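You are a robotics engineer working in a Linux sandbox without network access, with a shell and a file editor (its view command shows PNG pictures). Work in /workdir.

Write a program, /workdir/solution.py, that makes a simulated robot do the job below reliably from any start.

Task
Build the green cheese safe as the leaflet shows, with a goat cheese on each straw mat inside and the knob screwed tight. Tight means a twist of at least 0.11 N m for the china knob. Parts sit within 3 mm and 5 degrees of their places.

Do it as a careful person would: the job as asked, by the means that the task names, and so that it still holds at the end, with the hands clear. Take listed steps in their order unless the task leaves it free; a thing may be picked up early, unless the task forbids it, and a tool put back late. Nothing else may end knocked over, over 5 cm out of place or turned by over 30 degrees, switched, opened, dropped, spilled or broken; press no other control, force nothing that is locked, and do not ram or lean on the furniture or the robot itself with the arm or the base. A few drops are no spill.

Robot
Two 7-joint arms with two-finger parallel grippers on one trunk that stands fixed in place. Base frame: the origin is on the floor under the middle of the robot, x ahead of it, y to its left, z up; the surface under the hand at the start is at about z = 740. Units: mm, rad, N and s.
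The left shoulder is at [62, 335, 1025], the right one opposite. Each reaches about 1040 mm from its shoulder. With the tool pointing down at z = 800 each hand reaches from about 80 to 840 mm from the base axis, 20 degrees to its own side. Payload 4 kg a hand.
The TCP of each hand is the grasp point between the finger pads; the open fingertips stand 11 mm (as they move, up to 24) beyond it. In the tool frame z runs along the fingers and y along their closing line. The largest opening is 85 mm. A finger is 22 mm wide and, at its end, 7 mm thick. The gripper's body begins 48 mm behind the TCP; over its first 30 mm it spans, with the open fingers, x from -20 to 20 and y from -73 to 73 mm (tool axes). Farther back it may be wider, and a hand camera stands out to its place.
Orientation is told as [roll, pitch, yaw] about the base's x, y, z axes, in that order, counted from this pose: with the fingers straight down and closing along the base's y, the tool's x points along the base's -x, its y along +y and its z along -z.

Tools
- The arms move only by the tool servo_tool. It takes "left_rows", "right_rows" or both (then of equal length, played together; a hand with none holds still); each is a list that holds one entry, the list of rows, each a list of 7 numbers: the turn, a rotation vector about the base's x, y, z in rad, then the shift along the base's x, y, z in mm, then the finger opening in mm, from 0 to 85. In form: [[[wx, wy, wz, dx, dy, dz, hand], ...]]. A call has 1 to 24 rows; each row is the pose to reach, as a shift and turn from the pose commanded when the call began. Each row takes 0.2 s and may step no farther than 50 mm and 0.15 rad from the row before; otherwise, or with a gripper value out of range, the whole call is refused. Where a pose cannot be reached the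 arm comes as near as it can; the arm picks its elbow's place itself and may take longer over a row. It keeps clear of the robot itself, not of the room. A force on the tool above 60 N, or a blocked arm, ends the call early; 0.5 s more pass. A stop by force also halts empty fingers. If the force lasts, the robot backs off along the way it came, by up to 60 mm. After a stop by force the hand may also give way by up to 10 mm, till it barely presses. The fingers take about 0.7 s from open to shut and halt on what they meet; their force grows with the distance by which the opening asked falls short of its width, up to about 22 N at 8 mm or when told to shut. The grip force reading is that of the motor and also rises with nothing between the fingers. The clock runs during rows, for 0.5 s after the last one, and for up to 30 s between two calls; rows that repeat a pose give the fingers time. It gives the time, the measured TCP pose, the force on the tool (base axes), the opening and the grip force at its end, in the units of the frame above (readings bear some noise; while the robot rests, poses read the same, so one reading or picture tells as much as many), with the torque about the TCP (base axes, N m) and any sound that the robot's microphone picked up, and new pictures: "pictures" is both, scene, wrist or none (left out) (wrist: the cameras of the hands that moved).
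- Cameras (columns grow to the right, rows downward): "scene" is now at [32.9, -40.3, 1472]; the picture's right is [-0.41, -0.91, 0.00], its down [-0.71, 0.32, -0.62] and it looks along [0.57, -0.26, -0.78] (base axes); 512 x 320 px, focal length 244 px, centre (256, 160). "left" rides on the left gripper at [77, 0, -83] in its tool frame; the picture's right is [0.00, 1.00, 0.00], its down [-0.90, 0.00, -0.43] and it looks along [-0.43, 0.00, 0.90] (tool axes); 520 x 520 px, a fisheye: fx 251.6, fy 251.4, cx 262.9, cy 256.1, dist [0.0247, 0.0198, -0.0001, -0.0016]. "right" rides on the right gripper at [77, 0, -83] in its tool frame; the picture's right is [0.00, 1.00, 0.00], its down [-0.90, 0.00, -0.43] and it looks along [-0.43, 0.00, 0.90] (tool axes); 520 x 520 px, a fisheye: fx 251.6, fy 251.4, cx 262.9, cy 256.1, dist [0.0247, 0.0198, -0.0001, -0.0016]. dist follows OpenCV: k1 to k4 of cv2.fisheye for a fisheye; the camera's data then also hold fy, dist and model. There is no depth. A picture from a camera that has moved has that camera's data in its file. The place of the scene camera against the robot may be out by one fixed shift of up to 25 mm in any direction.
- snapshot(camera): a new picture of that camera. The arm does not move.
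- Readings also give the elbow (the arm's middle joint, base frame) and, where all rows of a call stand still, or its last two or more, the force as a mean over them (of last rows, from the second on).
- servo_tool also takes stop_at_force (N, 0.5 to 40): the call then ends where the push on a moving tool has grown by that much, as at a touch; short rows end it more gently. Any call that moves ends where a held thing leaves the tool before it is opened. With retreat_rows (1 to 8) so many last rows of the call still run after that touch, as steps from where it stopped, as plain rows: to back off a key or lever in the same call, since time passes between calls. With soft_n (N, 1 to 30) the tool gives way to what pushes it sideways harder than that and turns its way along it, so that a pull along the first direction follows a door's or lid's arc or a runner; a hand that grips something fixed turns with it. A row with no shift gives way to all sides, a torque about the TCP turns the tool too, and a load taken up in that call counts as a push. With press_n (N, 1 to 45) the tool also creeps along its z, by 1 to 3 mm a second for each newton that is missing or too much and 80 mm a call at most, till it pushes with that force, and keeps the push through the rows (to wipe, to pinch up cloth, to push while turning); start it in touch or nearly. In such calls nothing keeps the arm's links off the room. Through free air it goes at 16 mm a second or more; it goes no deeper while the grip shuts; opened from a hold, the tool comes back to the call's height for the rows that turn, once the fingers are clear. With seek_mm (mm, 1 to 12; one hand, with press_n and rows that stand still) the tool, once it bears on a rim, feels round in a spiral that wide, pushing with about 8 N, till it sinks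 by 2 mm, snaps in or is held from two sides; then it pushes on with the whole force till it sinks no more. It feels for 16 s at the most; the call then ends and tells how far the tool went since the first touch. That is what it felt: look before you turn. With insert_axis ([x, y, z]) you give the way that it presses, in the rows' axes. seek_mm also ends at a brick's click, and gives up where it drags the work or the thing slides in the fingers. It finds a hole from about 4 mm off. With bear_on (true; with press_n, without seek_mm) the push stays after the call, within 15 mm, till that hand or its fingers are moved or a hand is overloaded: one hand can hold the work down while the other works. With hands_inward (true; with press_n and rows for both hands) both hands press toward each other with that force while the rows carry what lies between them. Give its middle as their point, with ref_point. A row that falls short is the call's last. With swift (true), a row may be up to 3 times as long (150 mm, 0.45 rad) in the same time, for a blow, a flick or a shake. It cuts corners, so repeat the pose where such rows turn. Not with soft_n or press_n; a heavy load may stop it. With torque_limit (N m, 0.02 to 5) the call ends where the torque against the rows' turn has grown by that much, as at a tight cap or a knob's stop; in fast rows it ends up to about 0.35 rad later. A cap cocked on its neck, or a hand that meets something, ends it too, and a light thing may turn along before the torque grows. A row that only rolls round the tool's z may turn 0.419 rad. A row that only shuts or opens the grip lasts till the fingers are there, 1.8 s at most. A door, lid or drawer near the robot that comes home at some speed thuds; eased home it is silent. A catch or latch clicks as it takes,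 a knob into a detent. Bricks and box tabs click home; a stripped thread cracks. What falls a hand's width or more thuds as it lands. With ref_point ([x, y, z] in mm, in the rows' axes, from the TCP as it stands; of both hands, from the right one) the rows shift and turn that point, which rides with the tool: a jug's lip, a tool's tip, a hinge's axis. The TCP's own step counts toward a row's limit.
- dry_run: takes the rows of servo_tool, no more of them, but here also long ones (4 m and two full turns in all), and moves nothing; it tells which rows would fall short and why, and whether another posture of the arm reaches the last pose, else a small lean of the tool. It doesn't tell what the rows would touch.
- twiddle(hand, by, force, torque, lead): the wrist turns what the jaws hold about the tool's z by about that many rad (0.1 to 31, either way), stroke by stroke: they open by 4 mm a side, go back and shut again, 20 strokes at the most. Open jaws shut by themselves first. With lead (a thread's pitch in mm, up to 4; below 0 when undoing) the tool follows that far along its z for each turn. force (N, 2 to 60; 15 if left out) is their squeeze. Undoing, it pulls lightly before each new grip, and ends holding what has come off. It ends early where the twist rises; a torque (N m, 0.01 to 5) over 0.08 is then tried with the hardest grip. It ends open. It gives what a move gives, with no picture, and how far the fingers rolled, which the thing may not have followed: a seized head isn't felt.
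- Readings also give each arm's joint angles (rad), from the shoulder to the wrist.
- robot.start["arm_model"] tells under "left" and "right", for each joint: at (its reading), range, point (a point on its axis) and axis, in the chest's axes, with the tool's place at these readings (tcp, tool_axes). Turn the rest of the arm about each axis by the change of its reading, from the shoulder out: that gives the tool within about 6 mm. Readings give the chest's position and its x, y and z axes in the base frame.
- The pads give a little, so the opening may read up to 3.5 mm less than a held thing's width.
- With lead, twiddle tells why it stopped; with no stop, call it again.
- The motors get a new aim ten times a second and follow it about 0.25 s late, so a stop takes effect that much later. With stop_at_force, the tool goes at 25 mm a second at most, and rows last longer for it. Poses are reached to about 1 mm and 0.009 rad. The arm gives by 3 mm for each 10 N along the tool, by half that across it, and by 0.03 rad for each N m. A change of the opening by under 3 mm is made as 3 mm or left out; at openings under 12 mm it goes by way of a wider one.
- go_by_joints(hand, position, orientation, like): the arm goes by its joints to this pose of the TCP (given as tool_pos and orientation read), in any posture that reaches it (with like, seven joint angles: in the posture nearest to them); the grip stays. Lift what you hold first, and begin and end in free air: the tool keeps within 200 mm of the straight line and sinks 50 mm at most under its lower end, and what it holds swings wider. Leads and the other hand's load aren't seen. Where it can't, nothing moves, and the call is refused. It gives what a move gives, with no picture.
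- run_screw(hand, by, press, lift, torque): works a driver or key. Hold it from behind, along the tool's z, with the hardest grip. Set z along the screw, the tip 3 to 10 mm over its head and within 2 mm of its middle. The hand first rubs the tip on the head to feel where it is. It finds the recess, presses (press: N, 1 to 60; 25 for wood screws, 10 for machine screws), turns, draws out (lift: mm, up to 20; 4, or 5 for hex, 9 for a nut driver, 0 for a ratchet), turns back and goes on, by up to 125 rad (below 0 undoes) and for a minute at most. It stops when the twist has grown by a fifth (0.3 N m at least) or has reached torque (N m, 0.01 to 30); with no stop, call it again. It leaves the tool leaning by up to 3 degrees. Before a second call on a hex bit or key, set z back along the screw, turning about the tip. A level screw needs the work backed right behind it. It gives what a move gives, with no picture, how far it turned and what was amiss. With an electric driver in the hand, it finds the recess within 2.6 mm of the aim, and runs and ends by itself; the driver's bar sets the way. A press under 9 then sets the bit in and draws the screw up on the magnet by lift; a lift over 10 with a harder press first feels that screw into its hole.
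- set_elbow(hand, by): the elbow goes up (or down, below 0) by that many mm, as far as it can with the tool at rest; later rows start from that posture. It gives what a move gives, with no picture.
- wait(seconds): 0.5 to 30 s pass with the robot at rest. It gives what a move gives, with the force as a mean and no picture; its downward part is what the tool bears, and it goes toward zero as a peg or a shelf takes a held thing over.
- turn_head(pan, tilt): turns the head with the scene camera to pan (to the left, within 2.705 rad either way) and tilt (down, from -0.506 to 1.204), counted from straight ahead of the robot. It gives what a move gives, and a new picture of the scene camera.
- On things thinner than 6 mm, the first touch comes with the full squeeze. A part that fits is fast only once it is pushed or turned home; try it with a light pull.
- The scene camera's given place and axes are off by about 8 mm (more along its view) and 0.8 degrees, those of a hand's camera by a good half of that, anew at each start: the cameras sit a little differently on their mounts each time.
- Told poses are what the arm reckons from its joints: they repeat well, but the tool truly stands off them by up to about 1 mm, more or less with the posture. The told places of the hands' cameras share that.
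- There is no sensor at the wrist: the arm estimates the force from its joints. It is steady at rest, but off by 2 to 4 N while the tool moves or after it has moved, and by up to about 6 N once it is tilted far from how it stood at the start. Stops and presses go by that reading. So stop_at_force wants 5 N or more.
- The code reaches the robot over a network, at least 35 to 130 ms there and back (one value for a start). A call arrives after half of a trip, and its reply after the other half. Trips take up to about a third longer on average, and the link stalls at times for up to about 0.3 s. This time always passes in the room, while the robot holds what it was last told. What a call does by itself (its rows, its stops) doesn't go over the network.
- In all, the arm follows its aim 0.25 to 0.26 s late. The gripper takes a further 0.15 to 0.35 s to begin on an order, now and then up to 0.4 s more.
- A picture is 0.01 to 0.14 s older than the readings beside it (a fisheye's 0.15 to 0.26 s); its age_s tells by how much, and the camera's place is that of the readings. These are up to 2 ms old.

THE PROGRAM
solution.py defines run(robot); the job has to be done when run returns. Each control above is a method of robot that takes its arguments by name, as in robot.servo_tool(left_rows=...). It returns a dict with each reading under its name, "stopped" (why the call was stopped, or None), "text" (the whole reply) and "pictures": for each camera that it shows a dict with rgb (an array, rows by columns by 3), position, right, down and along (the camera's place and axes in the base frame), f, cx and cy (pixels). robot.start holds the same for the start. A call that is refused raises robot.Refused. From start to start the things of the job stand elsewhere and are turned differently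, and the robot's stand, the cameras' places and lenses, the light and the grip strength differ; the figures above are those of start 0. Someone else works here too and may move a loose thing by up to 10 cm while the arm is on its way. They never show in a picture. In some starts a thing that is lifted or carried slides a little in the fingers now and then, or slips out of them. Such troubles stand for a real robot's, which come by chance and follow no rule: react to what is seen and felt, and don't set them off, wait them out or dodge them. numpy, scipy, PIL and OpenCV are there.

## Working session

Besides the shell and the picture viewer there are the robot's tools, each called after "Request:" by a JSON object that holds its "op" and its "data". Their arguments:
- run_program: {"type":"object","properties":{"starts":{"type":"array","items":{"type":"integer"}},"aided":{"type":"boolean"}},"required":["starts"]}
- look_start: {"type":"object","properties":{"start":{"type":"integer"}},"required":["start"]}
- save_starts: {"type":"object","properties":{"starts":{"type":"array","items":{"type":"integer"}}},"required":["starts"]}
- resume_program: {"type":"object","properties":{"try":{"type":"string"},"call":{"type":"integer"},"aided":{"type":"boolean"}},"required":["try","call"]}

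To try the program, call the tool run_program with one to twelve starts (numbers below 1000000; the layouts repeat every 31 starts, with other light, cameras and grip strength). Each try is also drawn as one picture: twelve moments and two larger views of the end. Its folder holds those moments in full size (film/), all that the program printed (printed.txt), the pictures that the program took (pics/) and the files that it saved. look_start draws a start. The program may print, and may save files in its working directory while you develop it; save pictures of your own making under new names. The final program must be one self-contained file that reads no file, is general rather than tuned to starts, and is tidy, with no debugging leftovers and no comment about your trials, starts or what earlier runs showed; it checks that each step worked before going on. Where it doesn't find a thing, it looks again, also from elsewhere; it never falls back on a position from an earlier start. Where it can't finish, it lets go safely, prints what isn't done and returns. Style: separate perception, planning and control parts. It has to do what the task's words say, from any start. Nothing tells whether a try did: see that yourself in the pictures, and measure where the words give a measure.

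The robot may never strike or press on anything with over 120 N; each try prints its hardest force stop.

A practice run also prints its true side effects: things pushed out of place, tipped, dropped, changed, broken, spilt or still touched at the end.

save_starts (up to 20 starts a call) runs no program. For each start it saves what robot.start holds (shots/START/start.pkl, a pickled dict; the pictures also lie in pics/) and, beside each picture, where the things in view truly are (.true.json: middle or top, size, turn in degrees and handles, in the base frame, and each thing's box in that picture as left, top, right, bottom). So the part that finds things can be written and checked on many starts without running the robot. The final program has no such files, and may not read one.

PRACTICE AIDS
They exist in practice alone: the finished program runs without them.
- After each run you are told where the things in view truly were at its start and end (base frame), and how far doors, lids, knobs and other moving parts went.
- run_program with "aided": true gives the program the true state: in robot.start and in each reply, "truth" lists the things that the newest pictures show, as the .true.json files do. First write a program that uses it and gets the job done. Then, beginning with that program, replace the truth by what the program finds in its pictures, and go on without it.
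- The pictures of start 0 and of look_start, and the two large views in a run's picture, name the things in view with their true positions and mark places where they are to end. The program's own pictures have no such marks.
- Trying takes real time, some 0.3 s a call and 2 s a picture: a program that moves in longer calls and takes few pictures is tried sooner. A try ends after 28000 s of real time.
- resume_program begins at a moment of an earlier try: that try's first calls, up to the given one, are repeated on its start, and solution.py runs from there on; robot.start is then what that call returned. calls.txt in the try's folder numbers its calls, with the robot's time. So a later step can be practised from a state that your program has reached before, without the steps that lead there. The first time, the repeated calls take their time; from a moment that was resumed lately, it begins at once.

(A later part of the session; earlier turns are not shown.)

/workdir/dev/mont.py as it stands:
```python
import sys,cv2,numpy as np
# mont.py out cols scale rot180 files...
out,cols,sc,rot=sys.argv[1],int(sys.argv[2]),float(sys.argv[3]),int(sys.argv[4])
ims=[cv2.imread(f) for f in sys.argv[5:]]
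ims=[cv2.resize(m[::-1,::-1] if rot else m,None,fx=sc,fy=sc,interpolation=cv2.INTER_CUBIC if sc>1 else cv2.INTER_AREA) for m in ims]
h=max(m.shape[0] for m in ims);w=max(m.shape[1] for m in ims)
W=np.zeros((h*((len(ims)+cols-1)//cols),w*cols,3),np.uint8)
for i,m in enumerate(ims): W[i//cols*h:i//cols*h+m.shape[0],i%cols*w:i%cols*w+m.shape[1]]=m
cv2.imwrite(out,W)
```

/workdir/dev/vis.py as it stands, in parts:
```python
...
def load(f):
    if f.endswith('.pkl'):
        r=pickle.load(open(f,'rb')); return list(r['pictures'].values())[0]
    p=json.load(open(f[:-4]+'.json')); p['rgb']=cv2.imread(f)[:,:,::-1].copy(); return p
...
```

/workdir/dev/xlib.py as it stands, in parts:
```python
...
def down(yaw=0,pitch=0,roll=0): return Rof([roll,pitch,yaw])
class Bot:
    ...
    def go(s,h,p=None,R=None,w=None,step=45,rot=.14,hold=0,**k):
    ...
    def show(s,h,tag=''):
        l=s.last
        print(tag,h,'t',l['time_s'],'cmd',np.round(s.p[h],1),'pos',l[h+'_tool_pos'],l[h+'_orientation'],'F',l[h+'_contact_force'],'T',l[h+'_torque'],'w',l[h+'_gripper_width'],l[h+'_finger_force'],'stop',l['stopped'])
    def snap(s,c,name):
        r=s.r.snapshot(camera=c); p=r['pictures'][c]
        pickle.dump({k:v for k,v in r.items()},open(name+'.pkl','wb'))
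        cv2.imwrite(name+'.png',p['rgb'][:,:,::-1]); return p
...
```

View /workdir/v/a.png

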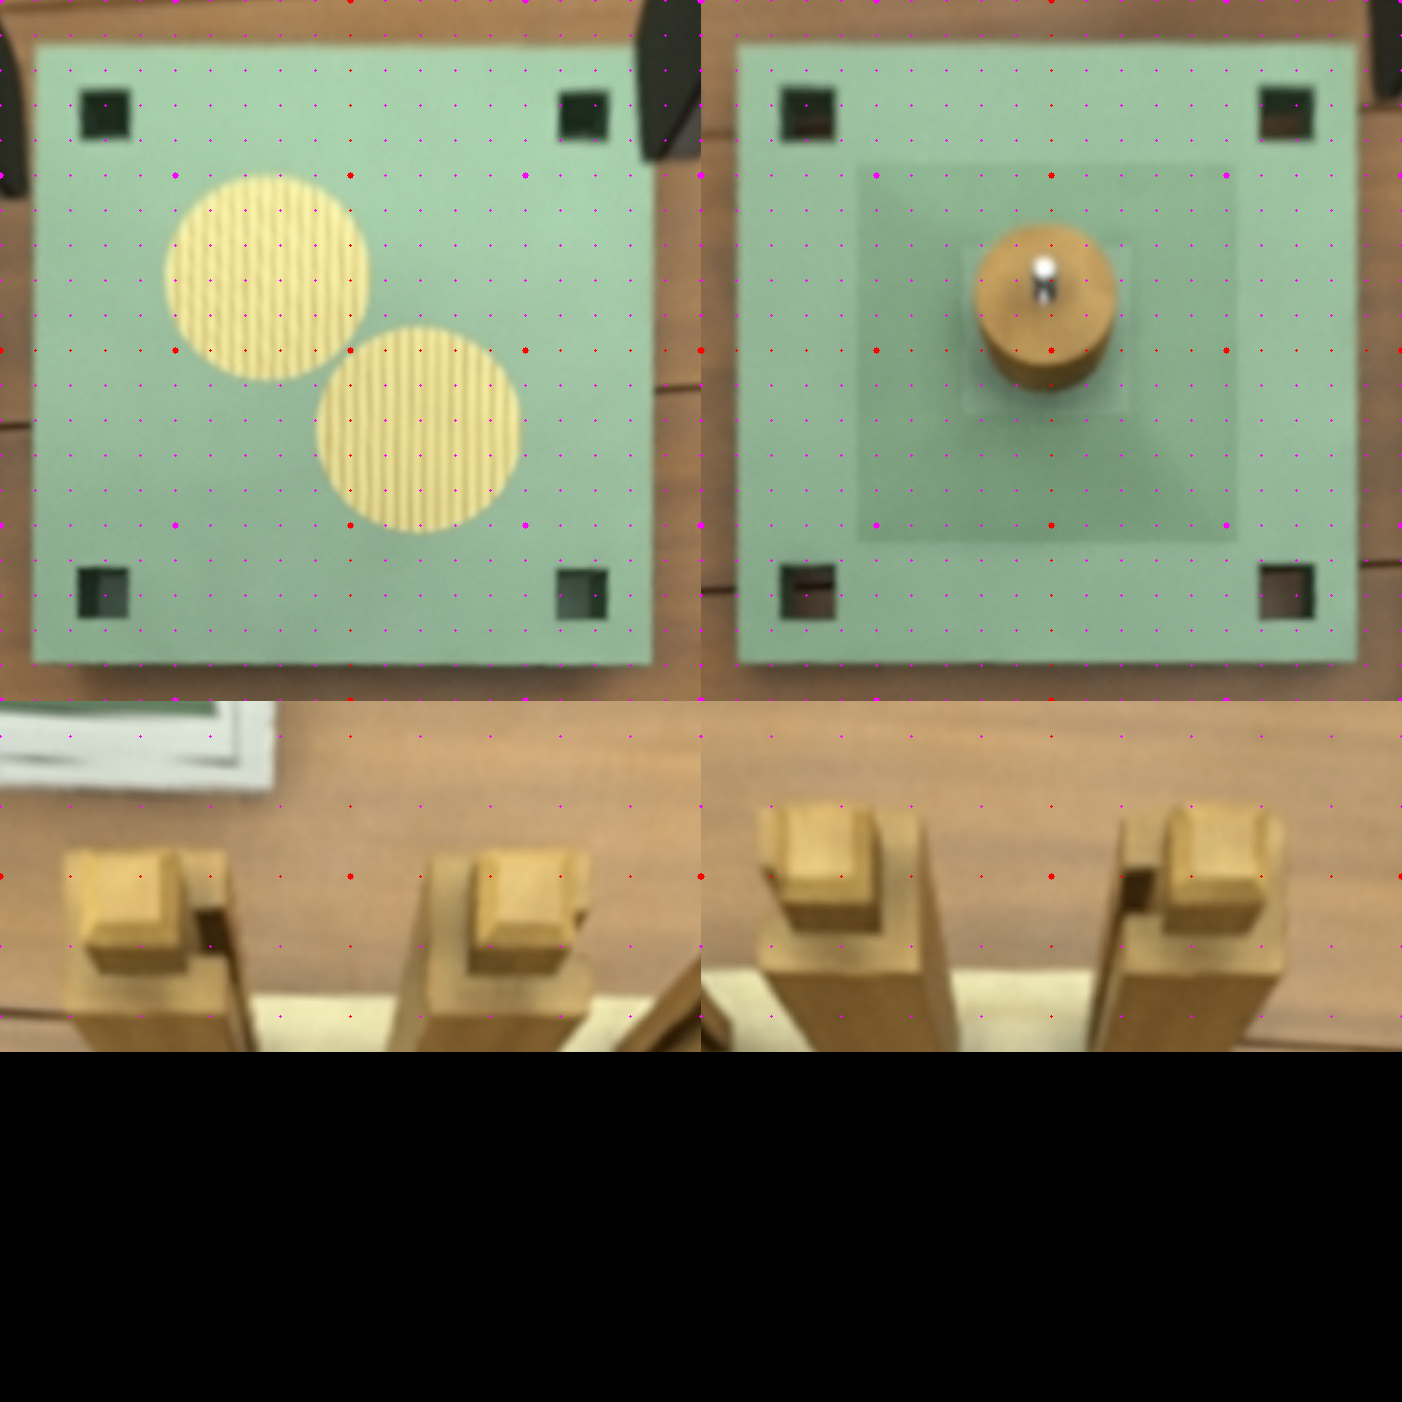

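View /workdir/runs/004_start1/film.png

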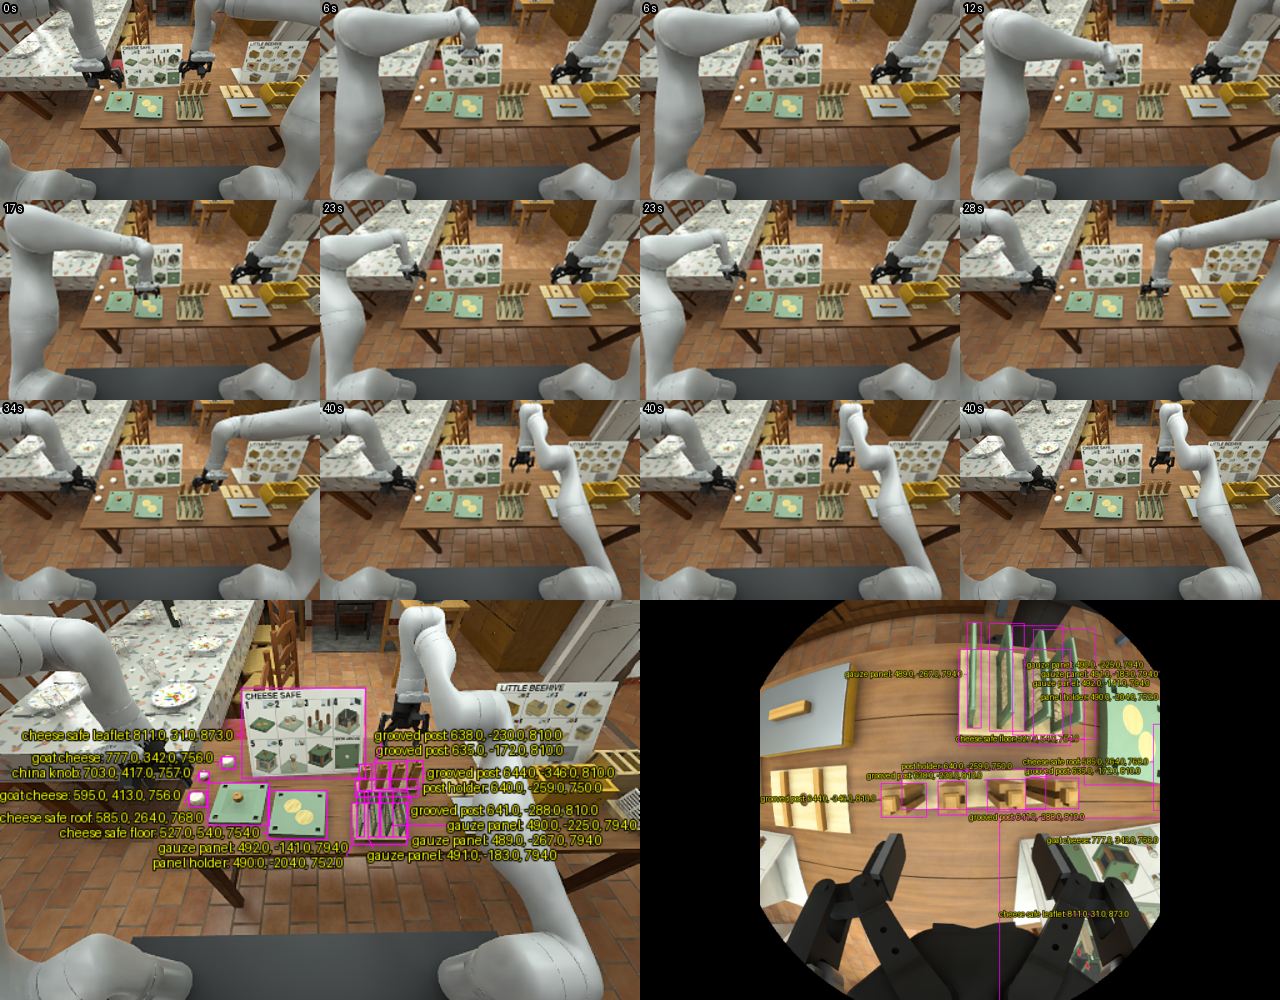

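```bash
cd /workdir; cat >> dev/xlib.py <<'E'
def truth(r,name):
    T=r.get('truth') or []
    if isinstance(T,dict): T=T.get('things',[])
    return [(t['centre'],t['yaw'],t['tilt']) for t in T if t['name']==name]
def rz(d): return Rot.from_euler('z',d,degrees=True).as_matrix()
E
cat > dev/e2.py <<'E'
def run(robot):
    b=Bot(robot)
    print(type(robot.start['truth']), str(robot.start['truth'])[:300])
    F=np.array([527,54,768.]); FR=rz(-3)
    b.go('right',[480,-300,1000],down())
    h='left'
    for c,m,wg in (([595,413],[22,22],48.5),([777,342],[-22,-22],47)):
        R=down(np.radians(42))
        b.go(h,[c[0],c[1],860],R,w=70)
        b.go(h,[c[0],c[1],765],hold=1); b.show(h,'down')
        for w in (wg+6,wg+3,wg):
            b.go(h,w=w,hold=3); b.show(h,f'w{w}')
        b.snap(h,f'chg{wg}')
        b.go(h,[c[0],c[1],860],hold=2); b.show(h,'lift'); print(b.last['text'] if wg==47 else '')
        b.snap(h,f'chl{wg}')
        t=F+FR@[m[0],m[1],0]
        b.go(h,[t[0],t[1],860]); b.go(h,[t[0],t[1],800],hold=2); b.show(h,'over');b.snap(h,f'cho{wg}')
        b.go(h,[t[0],t[1],793.5],hold=2); b.show(h,'set')
        b.go(h,w=62,hold=3); b.go(h,[t[0],t[1],880],hold=1)
        r=robot.snapshot(camera='left'); print('cheese',t,truth(r,'goat cheese'))
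    b.go(h,[450,330,950],down(),w=85)
    h='right'
    P=np.array([635,-172,845.]); R=down(np.radians(3))
    b.go(h,P+[0,0,80],R,w=40,hold=2); b.snap(h,'p_above')
    b.go(h,P,hold=2); b.show(h,'at post'); b.snap(h,'p_at')
    b.go(h,w=0,hold=5); b.show(h,'grip'); b.snap(h,'p_grip')
    b.go(h,P+[0,0,25],step=5,hold=2); b.show(h,'lift')
    b.go(h,P+[0,0,130],hold=2); b.show(h,'lift'); b.snap(h,'p_held')
    t=F+FR@[-68,68,0]
    b.go(h,[t[0],t[1],975],down(np.radians(-3)))
    b.go(h,[t[0],t[1],875],hold=2); b.show(h,'over'); b.snap(h,'p_over')
    b.go('left',[t[0]+60,t[1]+150,860],down(np.radians(0),0,-0.9),hold=2); b.show('left'); b.snap('left','p_side')
    b.go(h,[t[0],t[1],850],step=3,stop_at_force=10); b.show(h,'ins')
    b.snap('left','p_side2'); b.snap(h,'p_in')
    b.go(h,hold=3,press_n=20); b.show(h,'press'); print(b.last['text'])
    b.go(h,w=40,hold=4); b.go(h,[t[0],t[1],950],hold=1)
    b.snap(h,'p_done'); b.snap('left','p_side3')
    r=robot.snapshot(camera='right'); print('post',t,truth(r,'grooved post'))
E
cat dev/xlib.py dev/e2.py > solution.py
```

```text
(no output)
```

Request:
{"op": "run_program", "data": {"starts": [1], "aided": true}}

```text
start 1: the program ran to its end; ended at 68 s after 55 calls; force stops 0; side effects: none; picture: runs/005_start1/film.png
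truly, at the start (base frame, mm): cheese safe floor middle [527.0, 54.0, 754.0], turned 177.0 degrees; grooved post middle [635.0, -172.0, 810.0], turned -87.0 degrees; gauze panel middle [492.0, -141.0, 794.0], turned -1.0 degrees; grooved post middle [638.0, -230.0, 810.0], turned -87.0 degrees; gauze panel middle [491.0, -183.0, 794.0], turned -1.0 degrees; grooved post middle [641.0, -288.0, 810.0], turned 3.0 degrees; gauze panel middle [490.0, -225.0, 794.0], turned -1.0 degrees; grooved post middle [644.0, -346.0, 810.0], turned 3.0 degrees; gauze panel middle [489.0, -267.0, 794.0], turned -1.0 degrees; goat cheese middle [777.0, 342.0, 756.0], turned -175.0 degrees; goat cheese middle [595.0, 413.0, 756.0], turned 14.0 degrees; cheese safe roof middle [585.0, 264.0, 768.0], turned -92.0 degrees; china knob middle [703.0, 417.0, 757.0], turned -69.0 degrees; panel holder middle [490.0, -204.0, 752.0], turned -91.0 degrees; post holder middle [640.0, -259.0, 750.0], turned -87.0 degrees; cheese safe leaflet middle [811.0, 31.0, 873.0], turned -88.0 degrees
truly, at the end (base frame, mm): cheese safe floor middle [527.0, 54.0, 754.0], turned 177.0 degrees; grooved post middle [462.0, 126.0, 818.0], turned -93.0 degrees; gauze panel middle [492.0, -141.0, 794.0], turned -1.0 degrees; grooved post middle [638.0, -230.0, 810.0], turned -87.0 degrees; gauze panel middle [491.0, -183.0, 794.0], turned -1.0 degrees; grooved post middle [641.0, -288.0, 810.0], turned 3.0 degrees; gauze panel middle [490.0, -225.0, 794.0], turned -1.0 degrees; grooved post middle [644.0, -346.0, 810.0], turned 3.0 degrees; gauze panel middle [489.0, -267.0, 794.0], turned -1.0 degrees; goat cheese middle [504.0, 33.0, 784.0], turned -177.0 degrees; goat cheese middle [550.0, 75.0,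 784.0], turned 14.0 degrees; cheese safe roof middle [585.0, 264.0, 768.0], turned -92.0 degrees; china knob middle [703.0, 417.0, 757.0], turned -69.0 degrees; cheese safe leaflet middle [811.0, 31.0, 873.0], turned -88.0 degrees; panel holder middle [490.0, -204.0, 752.0], turned -91.0 degrees
1] F [-1.1, 2.1, 1.0] T [-0.34, -0.19, -0.01] w 49.3 5.6 stop None
cheese [503.8787592   33.18154127 768.        ] [([504.0, 33.0, 784.0], -177.0, 0), ([550.0, 75.0, 784.0], 14.0, 0)]
at post right t 46.4 cmd [ 635. -172.  845.] pos [634.8, -172.4, 844.4] [0.0, 0.0, 0.054] F [-0.5, 0.5, 0.0] T [-0.06, -0.07, 0.06] w 40.5 0.0 stop None
grip right t 48.8 cmd [ 635. -172.  845.] pos [634.8, -172.3, 844.6] [0.0, 0.0, 0.054] F [-0.5, 0.4, 0.3] T [-0.08, -0.08, 0.07] w 25.8 22.8 stop None
lift right t 51.0 cmd [ 635. -172.  870.] pos [634.7, -172.3, 869.8] [0.0, 0.0, 0.054] F [-0.4, 1.3, -0.6] T [-0.15, -0.1, -0.1] w 25.8 23.3 stop None
lift right t 52.6 cmd [ 635. -172.  975.] pos [634.6, -172.2, 975.2] [0.0, 0.0, 0.054] F [-0.6, 0.3, -1.0] T [-0.15, -0.1, -0.05] w 25.8 22.9 stop None
over right t 56.6 cmd [462.7 125.5 875. ] pos [462.3, 125.3, 875.3] [0.003, 0.0, -0.052] F [-0.6, 0.3, 0.4] T [-0.1, -0.2, -0.08] w 25.8 22.4 stop None
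 left t 59.1 cmd [522.7 275.5 860. ] pos [523.3, 275.8, 860.4] [-0.902, 0.002, 0.0] F [-0.5, -1.9, 2.6] T [0.4, -0.01, 0.04] w 85.3 0.1 stop None
ins right t 61.7 cmd [462.7 125.5 850. ] pos [463.0, 125.2, 852.6] [0.003, 0.0, -0.052] F [-0.1, -0.2, 4.4] T [-0.21, 0.09, 0.09] w 25.8 22.2 stop None
press right t 63.4 cmd [463.1 125.6 851.3] pos [463.1, 125.6, 851.3] [0.004, -0.007, -0.054] F [-1.9, -4.1, 17.3] T [-0.28, 0.05, 0.13] w 25.8 22.7 stop None
time_s: 63.4
left_tool_pos: [522.9, 275.7, 860.7]
left_orientation: [-0.9, 0.002, 0.002]
left_contact_force: [-0.5, -1.9, 2.5]
left_mean force: [-0.41, -1.97, 2.6]
left_torque: [0.39, -0.01, 0.05]
left_gripper_width: 85.3
left_finger_force: 0.0
left_joint angles: [-1.009, 1.299, -1.264, 1.639, 0.342, 0.953, 3.061]
left_elbow: [266.8, 676.9, 1144.1]
right_tool_pos: [463.1, 125.6, 851.3]
right_orientation: [0.004, -0.007, -0.054]
right_contact_force: [-1.9, -4.1, 17.3]
right_mean force: [-2.08, -3.48, 15.39]
right_torque: [-0.28, 0.05, 0.13]
right_gripper_width: 25.8
right_finger_force: 22.7
right_joint angles: [0.579, 0.956, -0.606, 1.124, 0.525, 1.199, 1.925]
right_elbow: [349.9, -148.1, 1269.9]
right joints allow a turn about the tool's z of: [5.76, -1.396]
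chest position: [-0.3, -0.3, 1024.9]
chest axes: [[1.0, 0.0, 0.0003], [0.0, 1.0, 0.0002], [-0.0003, -0.0002, 1.0]]
head pan, tilt: [-0.005, 0.92]
post [462.65203666 125.46565339 768.        ] [([462.0, 126.0, 818.0], -93.0, 0), ([638.0, -230.0, 810.0], -87.0, 0), ([641.0, -288.0, 810.0], 3.0, 0), ([644.0, -346.0, 810.0], 3.0, 0)]
```

```bash
cd /workdir; r=runs/005_start1; head -c 3800 $r/printed.txt | grep -v "^left_\|^right_\|^chest" | cut -c1-200; python3 dev/mont.py v/a.png 3 1 1 $r/chl48.5.png $r/cho47.png $r/p_at.png $r/p_held.png $r/p_over.png $r/p_side.png $r/p_in.png $r/p_done.png $r/p_side3.png
```

```text
<class 'list'> [{'name': 'cheese safe floor', 'centre': [527.0, 54.0, 754.0], 'size': [176.0, 176.0, 28.0], 'yaw': 177.0, 'tilt': 0, 'foot_top_z': [740.0, 768.0]}, {'name': 'grooved post', 'centre': [
down left t 6.3 cmd [595. 413. 765.] pos [595.5, 413.1, 765.6] [-0.004, -0.002, 0.73] F [-1.9, 0.2, 1.2] T [0.03, -0.21, -0.05] w 70.4 0.0 stop None
w54.5 left t 8.3 cmd [595. 413. 765.] pos [595.4, 413.0, 765.5] [-0.004, -0.002, 0.73] F [-1.9, 0.2, 1.3] T [0.04, -0.21, -0.05] w 54.4 0.0 stop None
w51.5 left t 9.8 cmd [595. 413. 765.] pos [595.4, 413.0, 765.5] [-0.004, -0.002, 0.73] F [-1.9, 0.2, 1.0] T [0.02, -0.22, -0.05] w 51.3 0.1 stop None
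w48.5 left t 11.3 cmd [595. 413. 765.] pos [595.4, 413.0, 765.6] [-0.004, -0.002, 0.73] F [-1.9, 0.2, 1.2] T [0.03, -0.22, -0.04] w 49.3 1.7 stop None
lift left t 13.0 cmd [595. 413. 860.] pos [595.5, 412.7, 860.5] [-0.004, -0.002, 0.73] F [-1.6, 0.0, -1.4] T [0.0, -0.12, -0.02] w 49.3 0.9 stop None

over left t 16.8 cmd [550.1  74.8 800. ] pos [550.2, 74.9, 800.1] [-0.002, -0.002, 0.731] F [0.2, -0.5, 1.1] T [0.06, 0.13, 0.02] w 49.3 1.3 stop None
set left t 18.2 cmd [550.1  74.8 793.5] pos [550.0, 75.0, 793.5] [-0.002, 0.0, 0.731] F [-0.2, -0.3, 0.6] T [0.04, -0.01, 0.14] w 49.3 1.6 stop None
cheese [550.1212408   74.81845873 768.        ] [([777.0, 342.0, 756.0], -175.0, 0), ([550.0, 75.0, 784.0], 14.0, 0)]
down left t 25.6 cmd [777. 342. 765.] pos [776.9, 341.9, 764.9] [-0.001, 0.0, 0.731] F [-1.3, 0.9, -1.2] T [-0.14, -0.21, 0.07] w 70.0 0.2 stop None
w53 left t 27.4 cmd [777. 342. 765.] pos [776.9, 342.0, 765.2] [-0.001, 0.0, 0.731] F [-1.8, 0.0, -1.1] T [-0.05, -0.28, 0.04] w 52.7 0.0 stop None
w50 left t 28.8 cmd [777. 342. 765.] pos [776.9, 342.1, 765.2] [-0.001, 0.0, 0.731] F [-2.1, 0.1, -1.1] T [-0.03, -0.3, 0.04] w 50.0 0.4 stop None
w47 left t 30.2 cmd [777. 342. 765.] pos [776.9, 342.0, 765.4] [-0.002, -0.002, 0.731] F [-1.9, 0.1, -1.1] T [-0.05, -0.31, 0.04] w 49.3 5.3 stop None
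lift left t 32.0 cmd [777. 342. 860.] pos [777.1, 341.6, 860.1] [-0.002, 0.0, 0.731] F [-0.8, 0.7, 0.3] T [-0.06, -0.07, -0.13] w 49.3 6.0 stop None
time_s: 32.0
left joints allow a turn about the tool's z of: [0.524, -5.411]
head pan, tilt: [-0.005, 0.92]
over left t 36.5 cmd [503.9  33.2 800. ] pos [504.2, 33.8, 800.5] [-0.002, 0.0, 0.731] F [0.5, 0.8, -0.1] T [-0.23, 0.11, -0.1] w 49.3 5.8 stop None
set left t 37.8 cmd [503.9  33.2 793.5] pos [504.1, 33.3, 794.1] [0.0, -0.002, 0.731] F [-1.1, 2.1, 1.0] T [-0.34, -0.19, -0.01] w 49.3 5.6 stop None
cheese [503.8787592   33.18154127 768.        ] [([504.0, 33.0, 784.0], -177.0, 0), ([550.0, 75.0, 784.0], 14.0, 0)]
at post right t 46.4 cmd [ 635. -172.  845.] pos [634.8, -172.4, 844.4] [0.0, 0.0, 0.054] F [-0.5, 0.5, 0.0] T [-0.06, -0.07, 0.06] w 40.5 0.0 stop None
grip right t 48.8 cmd [ 635. -172.  845.] pos [634.8, -172.3, 844.6] [0.0, 0.0, 0.054] F [-0.5, 0
```

View /workdir/v/a.png

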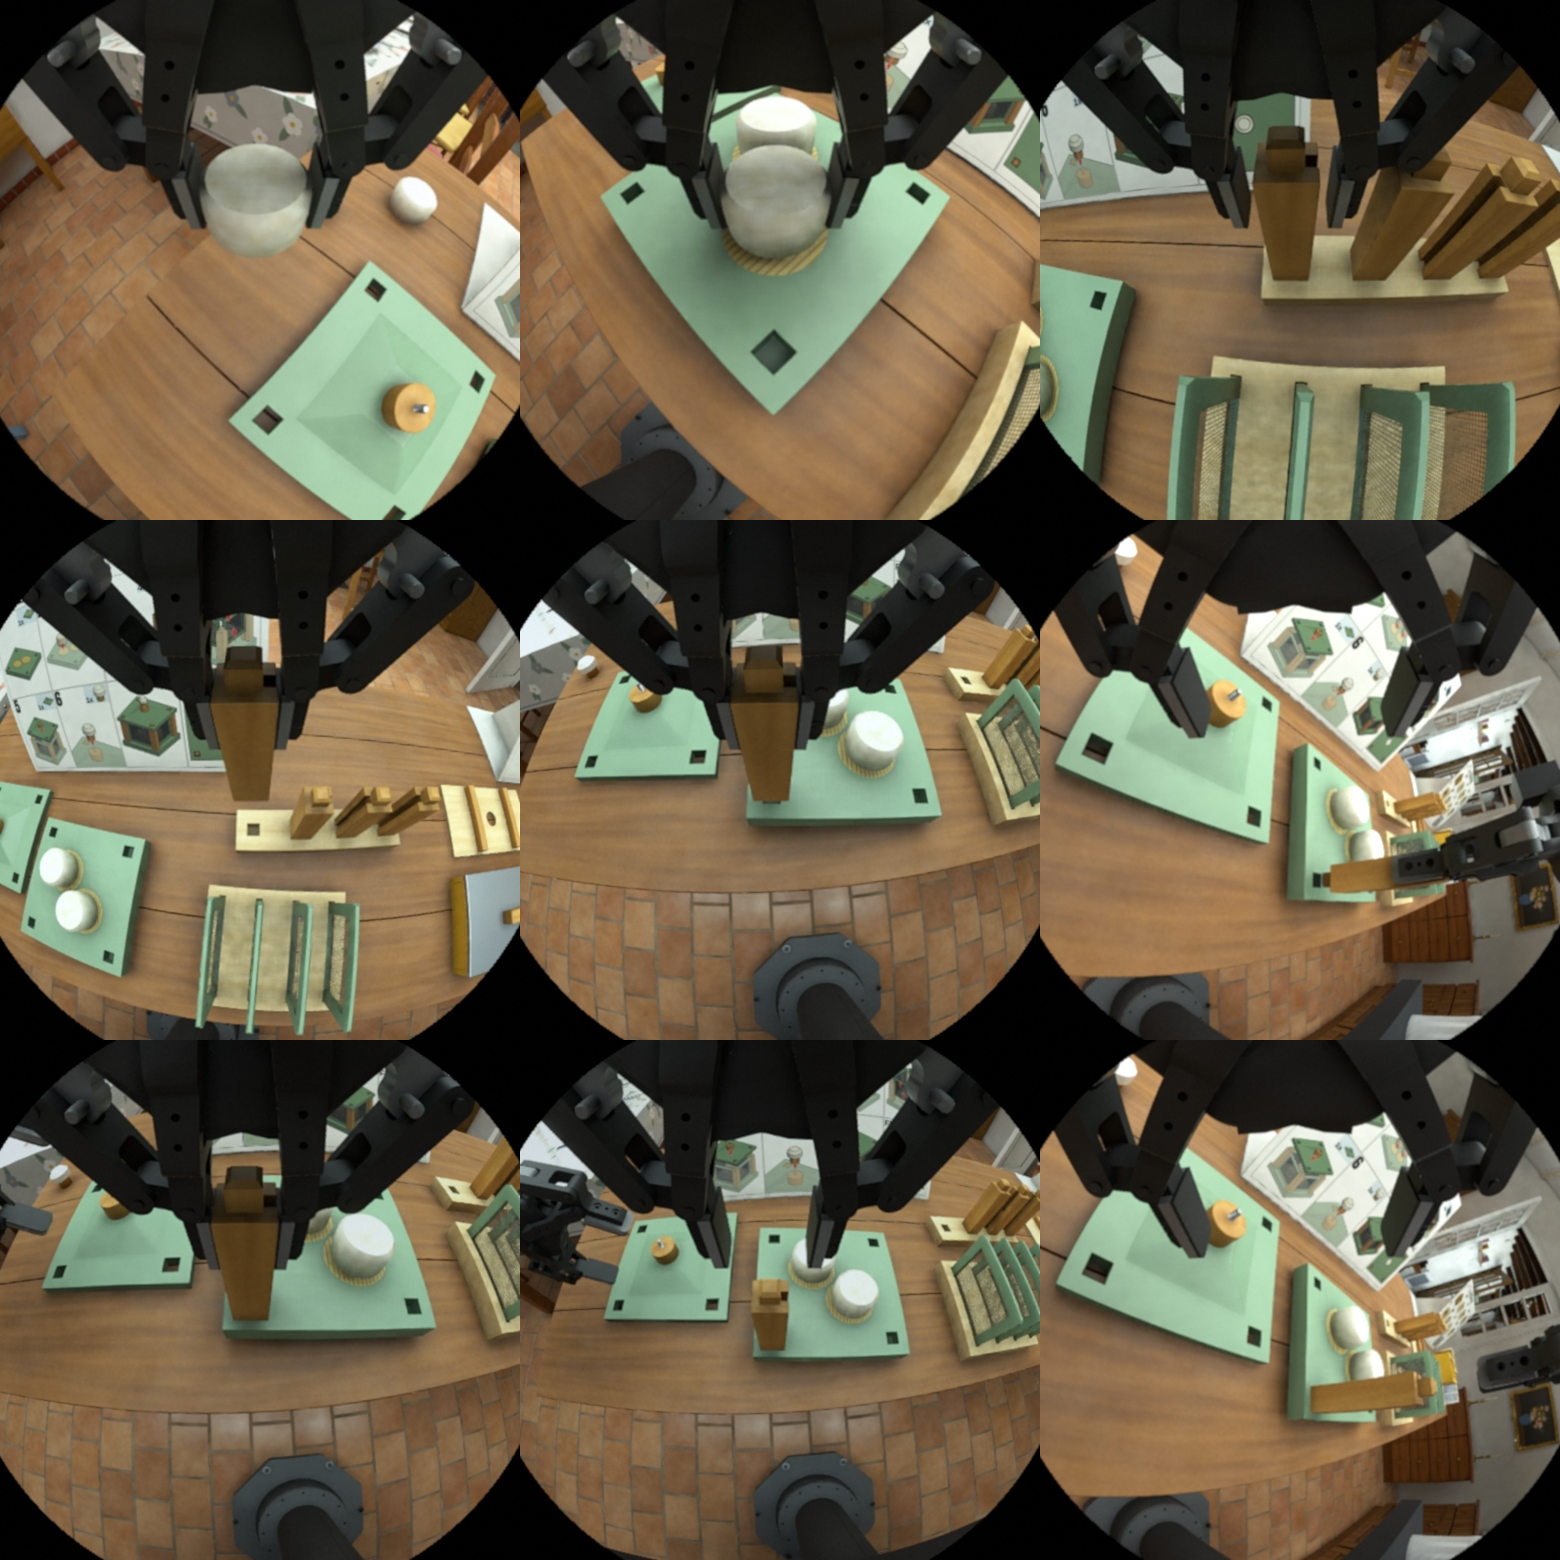

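```bash
cd /workdir; tail -3 runs/005_start1/calls.txt; cat > dev/e3.py <<'E'
def run(robot):
    b=Bot(robot)
    F=np.array([527,54,768.]); FR=rz(-3.3)
    b.go('left',[520,300,1000],down(0.3))
    h='right'
    D=np.radians
    b.go(h,[480,100,990])
    for P,y0,c,y1 in (([638,-230],3,[68,68],-93.3),([644,-346],-87,[68,-68],-3.3),([641,-288],3,[-68,-68],-3.3)):
        b.go(h,[P[0],P[1],990],down(D(y0)),w=40); b.go(h,[P[0],P[1],845],hold=1)
        b.go(h,w=0,hold=4); b.show(h,'grip')
        b.go(h,[P[0],P[1],865],step=8); b.go(h,[P[0],P[1],1000])
        t=F+FR@[c[0],c[1],0]
        b.go(h,[t[0],t[1],1000],down(D(y1))); b.go(h,[t[0],t[1],872],hold=2); b.show(h,'over')
        b.go(h,[t[0],t[1],850],step=3,stop_at_force=10); b.show(h,'ins')
        b.go(h,w=40,hold=3); b.go(h,[t[0],t[1],990])
    r=robot.snapshot(camera='right'); print('post',truth(r,'grooved post'))
    b.go(h,[500,54,925],down(),w=85,hold=2); b.snap(h,'posts_in')
    b.go(h,[560,54,925],down(D(-90)),w=85,hold=2); b.snap(h,'posts_in2')
    b.go(h,[500,54,990],down(),w=24)
    for i,(P,c,y1) in enumerate((([492,-141],[0,68],-3.3),([491,-183],[68,0],-93.3),([490,-225],[-68,0],-93.3),([489,-267],[0,-68],-3.3))):
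        b.go(h,[P[0],P[1],990],down(D(-1)),w=24); b.go(h,[P[0],P[1],842],hold=1); 
        if i==0: b.snap(h,f'n_at{i}')
        b.go(h,w=0,hold=4); b.show(h,'grip')
        b.go(h,[P[0],P[1],870],step=8); b.go(h,[P[0],P[1],1000])
        t=F+FR@[c[0],c[1],0]
        b.go(h,[t[0],t[1],1000],down(D(y1))); b.go(h,[t[0],t[1],983],hold=2); b.show(h,'over'); b.snap(h,f'n_over{i}')
        if i==0:
            b.go('left',[t[0]+10,t[1]+120,930],down(D(90),0,0)@Rot.from_rotvec([0,0,0]).as_matrix(),hold=1)
            b.go('left',[t[0]+10,t[1]+170,930],Rot.from_rotvec([-1.2,0,0]).as_matrix()@down(D(90)),hold=2); b.show('left'); b.snap('left','n_side')
            b.go('left',[520,330,1000],down(0.3))
        b.go(h,[t[0],t[1],955],step=4,stop_at_force=8); b.show(h,'ins')
        if not b.last['stopped']:
            b.go(h,[t[0],t[1],860],step=5,stop_at_force=10); b.show(h,'ins2')
        b.snap(h,f'n_in{i}')
        b.go(h,w=24,hold=3); b.go(h,[t[0],t[1],990])
    r=robot.snapshot(camera='right'); print('panels',truth(r,'gauze panel'))
    b.go(h,[500,54,935],down(),w=85,hold=2); b.snap(h,'panels_in')
    b.go(h,[480,-300,1000],down())
    h='left'
    b.go(h,[585,264,900],down(0),w=55); b.go(h,[585,264,791],hold=2); b.snap(h,'r_at'); b.go(h,w=0,hold=4); b.show(h,'roof grip')
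    b.go(h,[585,264,960],hold=2); b.show(h,'roof lift'); b.snap(h,'r_held')
    b.go(h,[527,54,960],down(D(-1.3))); b.go(h,[527,54,939],hold=2); b.show(h,'over'); b.snap(h,'r_over')
    b.go(h,[527,54,914],step=3,stop_at_force=10); b.show(h,'ins'); b.snap(h,'r_in')
    b.go(h,w=55,hold=3); b.go(h,[527,54,1000]); b.snap(h,'r_done')
    b.go(h,[703,417,1000],down(0.3),w=55);b.go(h,[703,417,773],hold=2); b.snap(h,'k_at'); b.go(h,w=0,hold=4); b.show(h,'knob grip')
    b.go(h,[703,417,990]); b.snap(h,'k_held'); b.go(h,[527,54,990],down(1.2)); b.go(h,[527,54,963],hold=2); b.snap(h,'k_over')
    b.go('right',[527,-90,940],Rot.from_rotvec([1.1,0,0]).as_matrix()@down(D(-90)),hold=2); b.show('right'); b.snap('right','k_side')
    b.go(h,[527,54,940],step=2,stop_at_force=7); b.show(h,'k touch'); b.snap('right','k_side2')
    r=robot.twiddle(hand='left',by=6.28,force=20,lead=1.0); print(r['text']); b.snap('right','k_side3')
E
cat dev/xlib.py dev/e3.py > solution.py
```

```text
53 67.4 s snapshot
54 67.5 s snapshot
55 67.7 s snapshot
```

Request:
{"op": "resume_program", "data": {"try": "runs/005_start1", "call": 69, "aided": true}}

```text
refused: call: 1 to 55 in that try
```

Request:
{"op": "resume_program", "data": {"try": "runs/005_start1", "call": 55, "aided": true}}

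```text
start 1: the program ran to its end; ended at 320 s after 128 calls; force stops 0; side effects: none; picture: runs/006_start1/film.png
truly, at the start (base frame, mm): cheese safe floor middle [527.0, 54.0, 754.0], turned 177.0 degrees; grooved post middle [635.0, -172.0, 810.0], turned -87.0 degrees; gauze panel middle [492.0, -141.0, 794.0], turned -1.0 degrees; grooved post middle [638.0, -230.0, 810.0], turned -87.0 degrees; gauze panel middle [491.0, -183.0, 794.0], turned -1.0 degrees; grooved post middle [641.0, -288.0, 810.0], turned 3.0 degrees; gauze panel middle [490.0, -225.0, 794.0], turned -1.0 degrees; grooved post middle [644.0, -346.0, 810.0], turned 3.0 degrees; gauze panel middle [489.0, -267.0, 794.0], turned -1.0 degrees; goat cheese middle [777.0, 342.0, 756.0], turned -175.0 degrees; goat cheese middle [595.0, 413.0, 756.0], turned 14.0 degrees; cheese safe roof middle [585.0, 264.0, 768.0], turned -92.0 degrees; china knob middle [703.0, 417.0, 757.0], turned -69.0 degrees; panel holder middle [490.0, -204.0, 752.0], turned -91.0 degrees; post holder middle [640.0, -259.0, 750.0], turned -87.0 degrees; cheese safe leaflet middle [811.0, 31.0, 873.0], turned -88.0 degrees
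truly, at the end (base frame, mm): cheese safe floor middle [526.0, 54.0, 754.0], turned 177.0 degrees; grooved post middle [463.0, 126.0, 818.0], turned -93.0 degrees; grooved post middle [668.0, 90.0, 779.0], turned 116.0 degrees; gauze panel middle [595.0, 55.0, 817.0], turned -94.0 degrees; grooved post middle [454.0, -10.0, 818.0], turned -4.0 degrees; gauze panel middle [459.0, 59.0, 817.0], turned -94.0 degrees; grooved post middle [605.0, -95.0, 753.0], turned -17.0 degrees; gauze panel middle [523.0, -14.0, 817.0], turned -4.0 degrees; goat cheese middle [504.0, 33.0, 784.0], turned -177.0 degrees; cheese safe roof middle [526.0, 54.0, 896.0], turned -94.0 degrees; china knob middle [526.0, 54.0, 936.0], turned -17.0 degrees; panel holder middle [490.0, -204.0, 752.0], turned -91.0 degrees; post holder middle [639.0, -259.0, 750.0], turned -87.0 degrees; cheese safe leaflet middle [812.0, 31.0, 873.0], turned -88.0 degrees
3.4, -14.2, 864.9] [-0.004, -0.002, -0.061] F [-1.2, 1.2, 8.4] T [-0.35, 0.04, -0.05] w 6.1 21.7 stop None
panels [([530.0, 122.0, 817.0], -3.0, 0), ([595.0, 55.0, 818.0], -93.0, 0), ([459.0, 58.0, 817.0], -94.0, 0), ([523.0, -14.0, 817.0], -3.0, 0)]
roof grip left t 256.4 cmd [585. 264. 791.] pos [584.9, 264.0, 790.2] [0.002, 0.002, 0.002] F [-1.4, 1.2, 1.3] T [-0.06, -0.19, 0.07] w 34.0 22.6 stop None
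roof lift left t 258.2 cmd [585. 264. 960.] pos [584.8, 263.4, 959.1] [0.003, 0.002, 0.002] F [0.0, 0.9, -3.5] T [-0.13, 0.07, -0.07] w 34.0 22.7 stop None
over left t 261.1 cmd [527.  54. 939.] pos [526.8, 53.0, 938.4] [0.0, 0.0, -0.023] F [-2.3, 1.1, -2.9] T [-0.17, -0.29, 0.09] w 34.0 23.1 stop None
ins left t 264.0 cmd [527.7  53.5 917.7] pos [527.7, 53.5, 917.7] [0.002, -0.002, -0.023] F [-1.7, 2.2, 0.3] T [-0.35, -0.15, 0.06] w 34.0 22.6 stop stopped in row 9 (left hand): the force on the tool changed by as much as was asked; the commanded pose now lies on the row's line, as far along as the tool got
knob grip left t 274.2 cmd [703. 417. 773.] pos [702.2, 416.9, 773.0] [0.0, 0.002, 0.3] F [-0.9, 0.6, -0.4] T [-0.12, -0.06, 0.01] w 32.6 22.2 stop None
 right t 283.6 cmd [527. -90. 940.] pos [527.1, -90.3, 939.6] [-0.014, 1.102, -1.587] F [-0.1, 1.2, 1.4] T [-0.44, -0.09, 0.11] w 85.3 0.0 stop None
k touch left t 285.7 cmd [526.9  54.  957.6] pos [526.9, 54.0, 957.6] [-0.001, 0.004, 1.203] F [-0.5, 0.1, 1.3] T [0.04, -0.02, -0.04] w 32.6 23.0 stop stopped in row 7 (left hand): the force on the tool changed by as much as was asked; the commanded pose now lies on the row's line, as far along as the tool got
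time_s: 319.4
left_tool_pos: [525.2, 53.7, 957.6]
left_orientation: [-0.001, 0.004, 1.205]
left_contact_force: [-2.0, 1.3, 0.1]
left_mean force: [-1.74, 1.15, -0.31]
left_torque: [-0.14, -0.27, -0.09]
left_gripper_width: 49.0
left_finger_force: 0.0
left_joint angles: [0.241, 0.681, -0.55, 1.271, 0.347, 1.279, 1.15]
left_elbow: [315.9, 273.9, 1354.0]
right_tool_pos: [527.3, -90.6, 939.6]
right_orientation: [-0.01, 1.101, -1.583]
right_contact_force: [0.4, 0.9, 1.4]
right_mean force: [0.3, 0.89, 1.3]
right_torque: [-0.44, -0.06, 0.18]
right_gripper_width: 85.3
right_finger_force: 0.0
right_joint angles: [-0.583, 0.941, -0.838, 1.754, -0.684, 0.773, 2.096]
right_elbow: [337.0, -522.0, 1277.1]
chest position: [-0.0, -0.1, 1024.9]
chest axes: [[1.0, 0.0, 0.0], [0.0, 1.0, 0.0], [0.0, 0.0, 1.0]]
head pan, tilt: [-0.005, 0.92]
fingers rolled: 6.283
strokes: 4
```

```bash
cd /workdir; ls runs; cat runs/00[6-9]*/printed.txt | cut -c1-220 | grep -v "^right_\|^chest"
```

```text
002_start1
004_start1
005_start1
006_start1
grip right t 78.0 cmd [ 638. -230.  845.] pos [638.2, -229.4, 844.8] [-0.001, 0.003, 0.054] F [0.6, 0.1, 0.9] T [-0.2, 0.07, -0.03] w 25.8 22.4 stop None
over right t 87.4 cmd [598.8 118.  872. ] pos [602.4, 78.9, 871.4] [0.002, 0.007, -1.438] F [0.6, 1.2, -0.5] T [-0.29, 0.04, -0.04] w 25.8 22.7 stop None
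ins right t 89.1 cmd [603.1  79.  866.6] pos [603.1, 79.0, 866.6] [0.002, 0.007, -1.438] F [0.4, 0.1, 1.8] T [-0.18, 0.0, -0.02] w 25.8 23.0 stop stopped in row 6 (right hand): the force on the tool changed by as much as
grip right t 100.0 cmd [ 644. -346.  845.] pos [644.5, -355.1, 825.7] [0.005, 0.005, -1.517] F [-1.0, 0.6, 12.7] T [-0.27, 0.33, 0.07] w 26.5 22.1 stop None
over right t 106.9 cmd [591.  -17.8 872. ] pos [591.0, -26.9, 847.4] [0.005, -0.006, -0.054] F [1.0, 0.9, 4.5] T [-0.27, 0.0, 0.02] w 26.5 22.8 stop None
ins right t 108.3 cmd [591.  -27.  847.3] pos [591.0, -27.0, 847.3] [0.003, 0.0, -0.054] F [0.2, 1.3, 2.0] T [-0.29, 0.0, -0.02] w 26.5 22.3 stop stopped in row 4 (right hand): the force on the tool changed by as much as
grip right t 117.4 cmd [ 641. -288.  845.] pos [640.3, -288.1, 845.7] [0.002, 0.0, 0.051] F [-0.7, 1.0, 0.3] T [-0.12, -0.12, 0.03] w 25.8 22.8 stop None
over right t 123.8 cmd [455.2 -10.  872. ] pos [454.8, -10.5, 871.8] [0.002, 0.003, -0.057] F [0.2, 0.9, -0.7] T [-0.15, 0.07, -0.05] w 25.8 22.6 stop None
ins right t 126.5 cmd [454.6  -9.7 854.9] pos [454.6, -9.7, 854.9] [0.002, 0.003, -0.057] F [0.4, 0.1, 0.7] T [-0.12, 0.18, -0.08] w 25.8 22.9 stop stopped in row 8 (right hand): the force on the tool changed by as much 
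post [([463.0, 126.0, 818.0], -93.0, 0), ([603.0, 81.0, 832.0], -172.0, 0), ([455.0, -9.0, 818.0], -3.0, 0), ([583.0, -26.0, 832.0], 87.0, 0)]
grip right t 143.8 cmd [ 492. -141.  842.] pos [491.5, -141.3, 842.4] [-0.004, -0.002, -0.021] F [-0.4, 0.7, -0.1] T [-0.4, -0.06, -0.05] w 6.1 21.7 stop None
over right t 149.7 cmd [530.9 121.9 983. ] pos [530.6, 121.9, 983.1] [-0.005, -0.002, -0.065] F [0.0, 0.5, 1.2] T [-0.07, 0.02, -0.09] w 6.1 21.8 stop None
 left t 156.2 cmd [540.9 291.9 930. ] pos [540.4, 290.7, 929.1] [-0.007, 1.201, 1.564] F [-0.7, -1.0, 3.2] T [0.38, 0.0, 0.08] w 85.3 0.1 stop None
ins right t 162.4 cmd [530.9 121.9 955. ] pos [531.2, 121.5, 955.1] [-0.004, -0.002, -0.063] F [0.3, 1.3, -0.4] T [-0.25, -0.11, -0.06] w 6.1 21.8 stop None
ins2 right t 166.8 cmd [530.9 121.9 860. ] pos [530.8, 122.0, 865.1] [-0.002, -0.003, -0.063] F [-1.3, -0.6, 7.0] T [-0.2, 0.04, -0.05] w 6.1 22.0 stop None
grip right t 177.8 cmd [ 491. -183.  842.] pos [491.2, -184.0, 842.5] [-0.002, -0.001, -0.023] F [0.8, 1.0, 0.4] T [-0.28, 0.12, -0.02] w 6.1 22.1 stop None
over right t 186.4 cmd [594.9  50.1 983. ] pos [594.6, 49.4, 983.4] [-0.003, -0.002, -1.63] F [-1.6, -0.2, 0.9] T [-0.05, -0.28, 0.11] w 6.1 20.9 stop None
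ins right t 188.6 cmd [594.9  50.1 955. ] pos [595.3, 49.8, 954.4] [-0.005, -0.004, -1.63] F [0.3, -0.9, 0.3] T [0.07, 0.11, 0.06] w 6.1 21.7 stop None
ins2 right t 193.0 cmd [594.9  50.1 860. ] pos [595.3, 52.5, 866.1] [0.0, -0.002, -1.63] F [-0.7, 2.5, 7.9] T [-0.22, 0.0, -0.07] w 6.1 21.4 stop None
grip right t 203.5 cmd [ 490. -225.  842.] pos [489.4, -225.6, 842.6] [-0.002, -0.002, -0.023] F [0.3, 0.3, 1.1] T [-0.13, -0.03, 0.08] w 6.1 21.7 stop None
over right t 210.5 cmd [459.1  57.9 983. ] pos [458.8, 57.3, 983.3] [-0.002, 0.0, -1.626] F [0.3, 0.3, -0.2] T [-0.07, 0.04, 0.0] w 6.1 22.1 stop None
ins right t 212.6 cmd [459.1  57.9 955. ] pos [459.2, 57.5, 954.7] [-0.003, 0.0, -1.635] F [-0.5, 0.3, 1.5] T [-0.11, -0.05, 0.04] w 6.1 21.5 stop None
ins2 right t 217.0 cmd [459.1  57.9 860. ] pos [459.6, 57.2, 865.5] [-0.002, 0.0, -1.635] F [-1.7, 0.0, 9.4] T [-0.48, -0.08, 0.03] w 6.1 22.2 stop None
grip right t 227.4 cmd [ 489. -267.  842.] pos [488.8, -267.2, 841.9] [0.002, -0.005, -0.024] F [-0.1, 0.1, 0.9] T [-0.1, -0.01, -0.09] w 6.1 21.8 stop None
over right t 234.6 cmd [523.1 -13.9 983. ] pos [523.0, -14.3, 982.4] [-0.004, -0.002, -0.061] F [0.5, 1.2, 0.9] T [-0.26, 0.07, -0.16] w 6.1 21.8 stop None
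ins right t 236.8 cmd [523.1 -13.9 955. ] pos [523.2, -14.2, 954.6] [-0.004, -0.002, -0.061] F [0.9, 0.5, 1.1] T [-0.15, 0.11, -0.08] w 6.1 21.2 stop None
ins2 right t 241.2 cmd [523.1 -13.9 860. ] pos [523.4, -14.2, 864.9] [-0.004, -0.002, -0.061] F [-1.2, 1.2, 8.4] T [-0.35, 0.04, -0.05] w 6.1 21.7 stop None
panels [([530.0, 122.0, 817.0], -3.0, 0), ([595.0, 55.0, 818.0], -93.0, 0), ([459.0, 58.0, 817.0], -94.0, 0), ([523.0, -14.0, 817.0], -3.0, 0)]
roof grip left t 256.4 cmd [585. 264. 791.] pos [584.9, 264.0, 790.2] [0.002, 0.002, 0.002] F [-1.4, 1.2, 1.3] T [-0.06, -0.19, 0.07] w 34.0 22.6 stop None
roof lift left t 258.2 cmd [585. 264. 960.] pos [584.8, 263.4, 959.1] [0.003, 0.002, 0.002] F [0.0, 0.9, -3.5] T [-0.13, 0.07, -0.07] w 34.0 22.7 stop None
over left t 261.1 cmd [527.  54. 939.] pos [526.8, 53.0, 938.4] [0.0, 0.0, -0.023] F [-2.3, 1.1, -2.9] T [-0.17, -0.29, 0.09] w 34.0 23.1 stop None
ins left t 264.0 cmd [527.7  53.5 917.7] pos [527.7, 53.5, 917.7] [0.002, -0.002, -0.023] F [-1.7, 2.2, 0.3] T [-0.35, -0.15, 0.06] w 34.0 22.6 stop stopped in row 9 (left hand): the force on the tool changed by as much 
knob grip left t 274.2 cmd [703. 417. 773.] pos [702.2, 416.9, 773.0] [0.0, 0.002, 0.3] F [-0.9, 0.6, -0.4] T [-0.12, -0.06, 0.01] w 32.6 22.2 stop None
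 right t 283.6 cmd [527. -90. 940.] pos [527.1, -90.3, 939.6] [-0.014, 1.102, -1.587] F [-0.1, 1.2, 1.4] T [-0.44, -0.09, 0.11] w 85.3 0.0 stop None
k touch left t 285.7 cmd [526.9  54.  957.6] pos [526.9, 54.0, 957.6] [-0.001, 0.004, 1.203] F [-0.5, 0.1, 1.3] T [0.04, -0.02, -0.04] w 32.6 23.0 stop stopped in row 7 (left hand): the force on the tool changed by as mu
time_s: 319.4
left_tool_pos: [525.2, 53.7, 957.6]
left_orientation: [-0.001, 0.004, 1.205]
left_contact_force: [-2.0, 1.3, 0.1]
left_mean force: [-1.74, 1.15, -0.31]
left_torque: [-0.14, -0.27, -0.09]
left_gripper_width: 49.0
left_finger_force: 0.0
left_joint angles: [0.241, 0.681, -0.55, 1.271, 0.347, 1.279, 1.15]
left_elbow: [315.9, 273.9, 1354.0]
head pan, tilt: [-0.005, 0.92]
fingers rolled: 6.283
strokes: 4
```

```bash
cd /workdir; r=runs/006_start1; python3 dev/mont.py v/a.png 3 1 1 $r/n_over0.png $r/n_side.png $r/n_in0.png $r/r_held.png $r/r_over.png $r/k_at.png $r/k_over.png $r/k_side.png $r/k_side3.png; python3 - <<'E'
import pickle,glob
for f in sorted(glob.glob('/workdir/runs/00[56]_start1/*.pkl'),key=lambda f:pickle.load(open(f,'rb'))['time_s']):
    r=pickle.load(open(f,'rb')); print(f.split('/')[-1],r['time_s'],r['right_tool_pos'],r['right_orientation'],r['right_joint angles'],r['right_elbow'])
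E
```

```text
Traceback (most recent call last):
  File "<stdin>", line 2, in <module>
  File "<stdin>", line 2, in <lambda>
KeyError: 'time_s'
```

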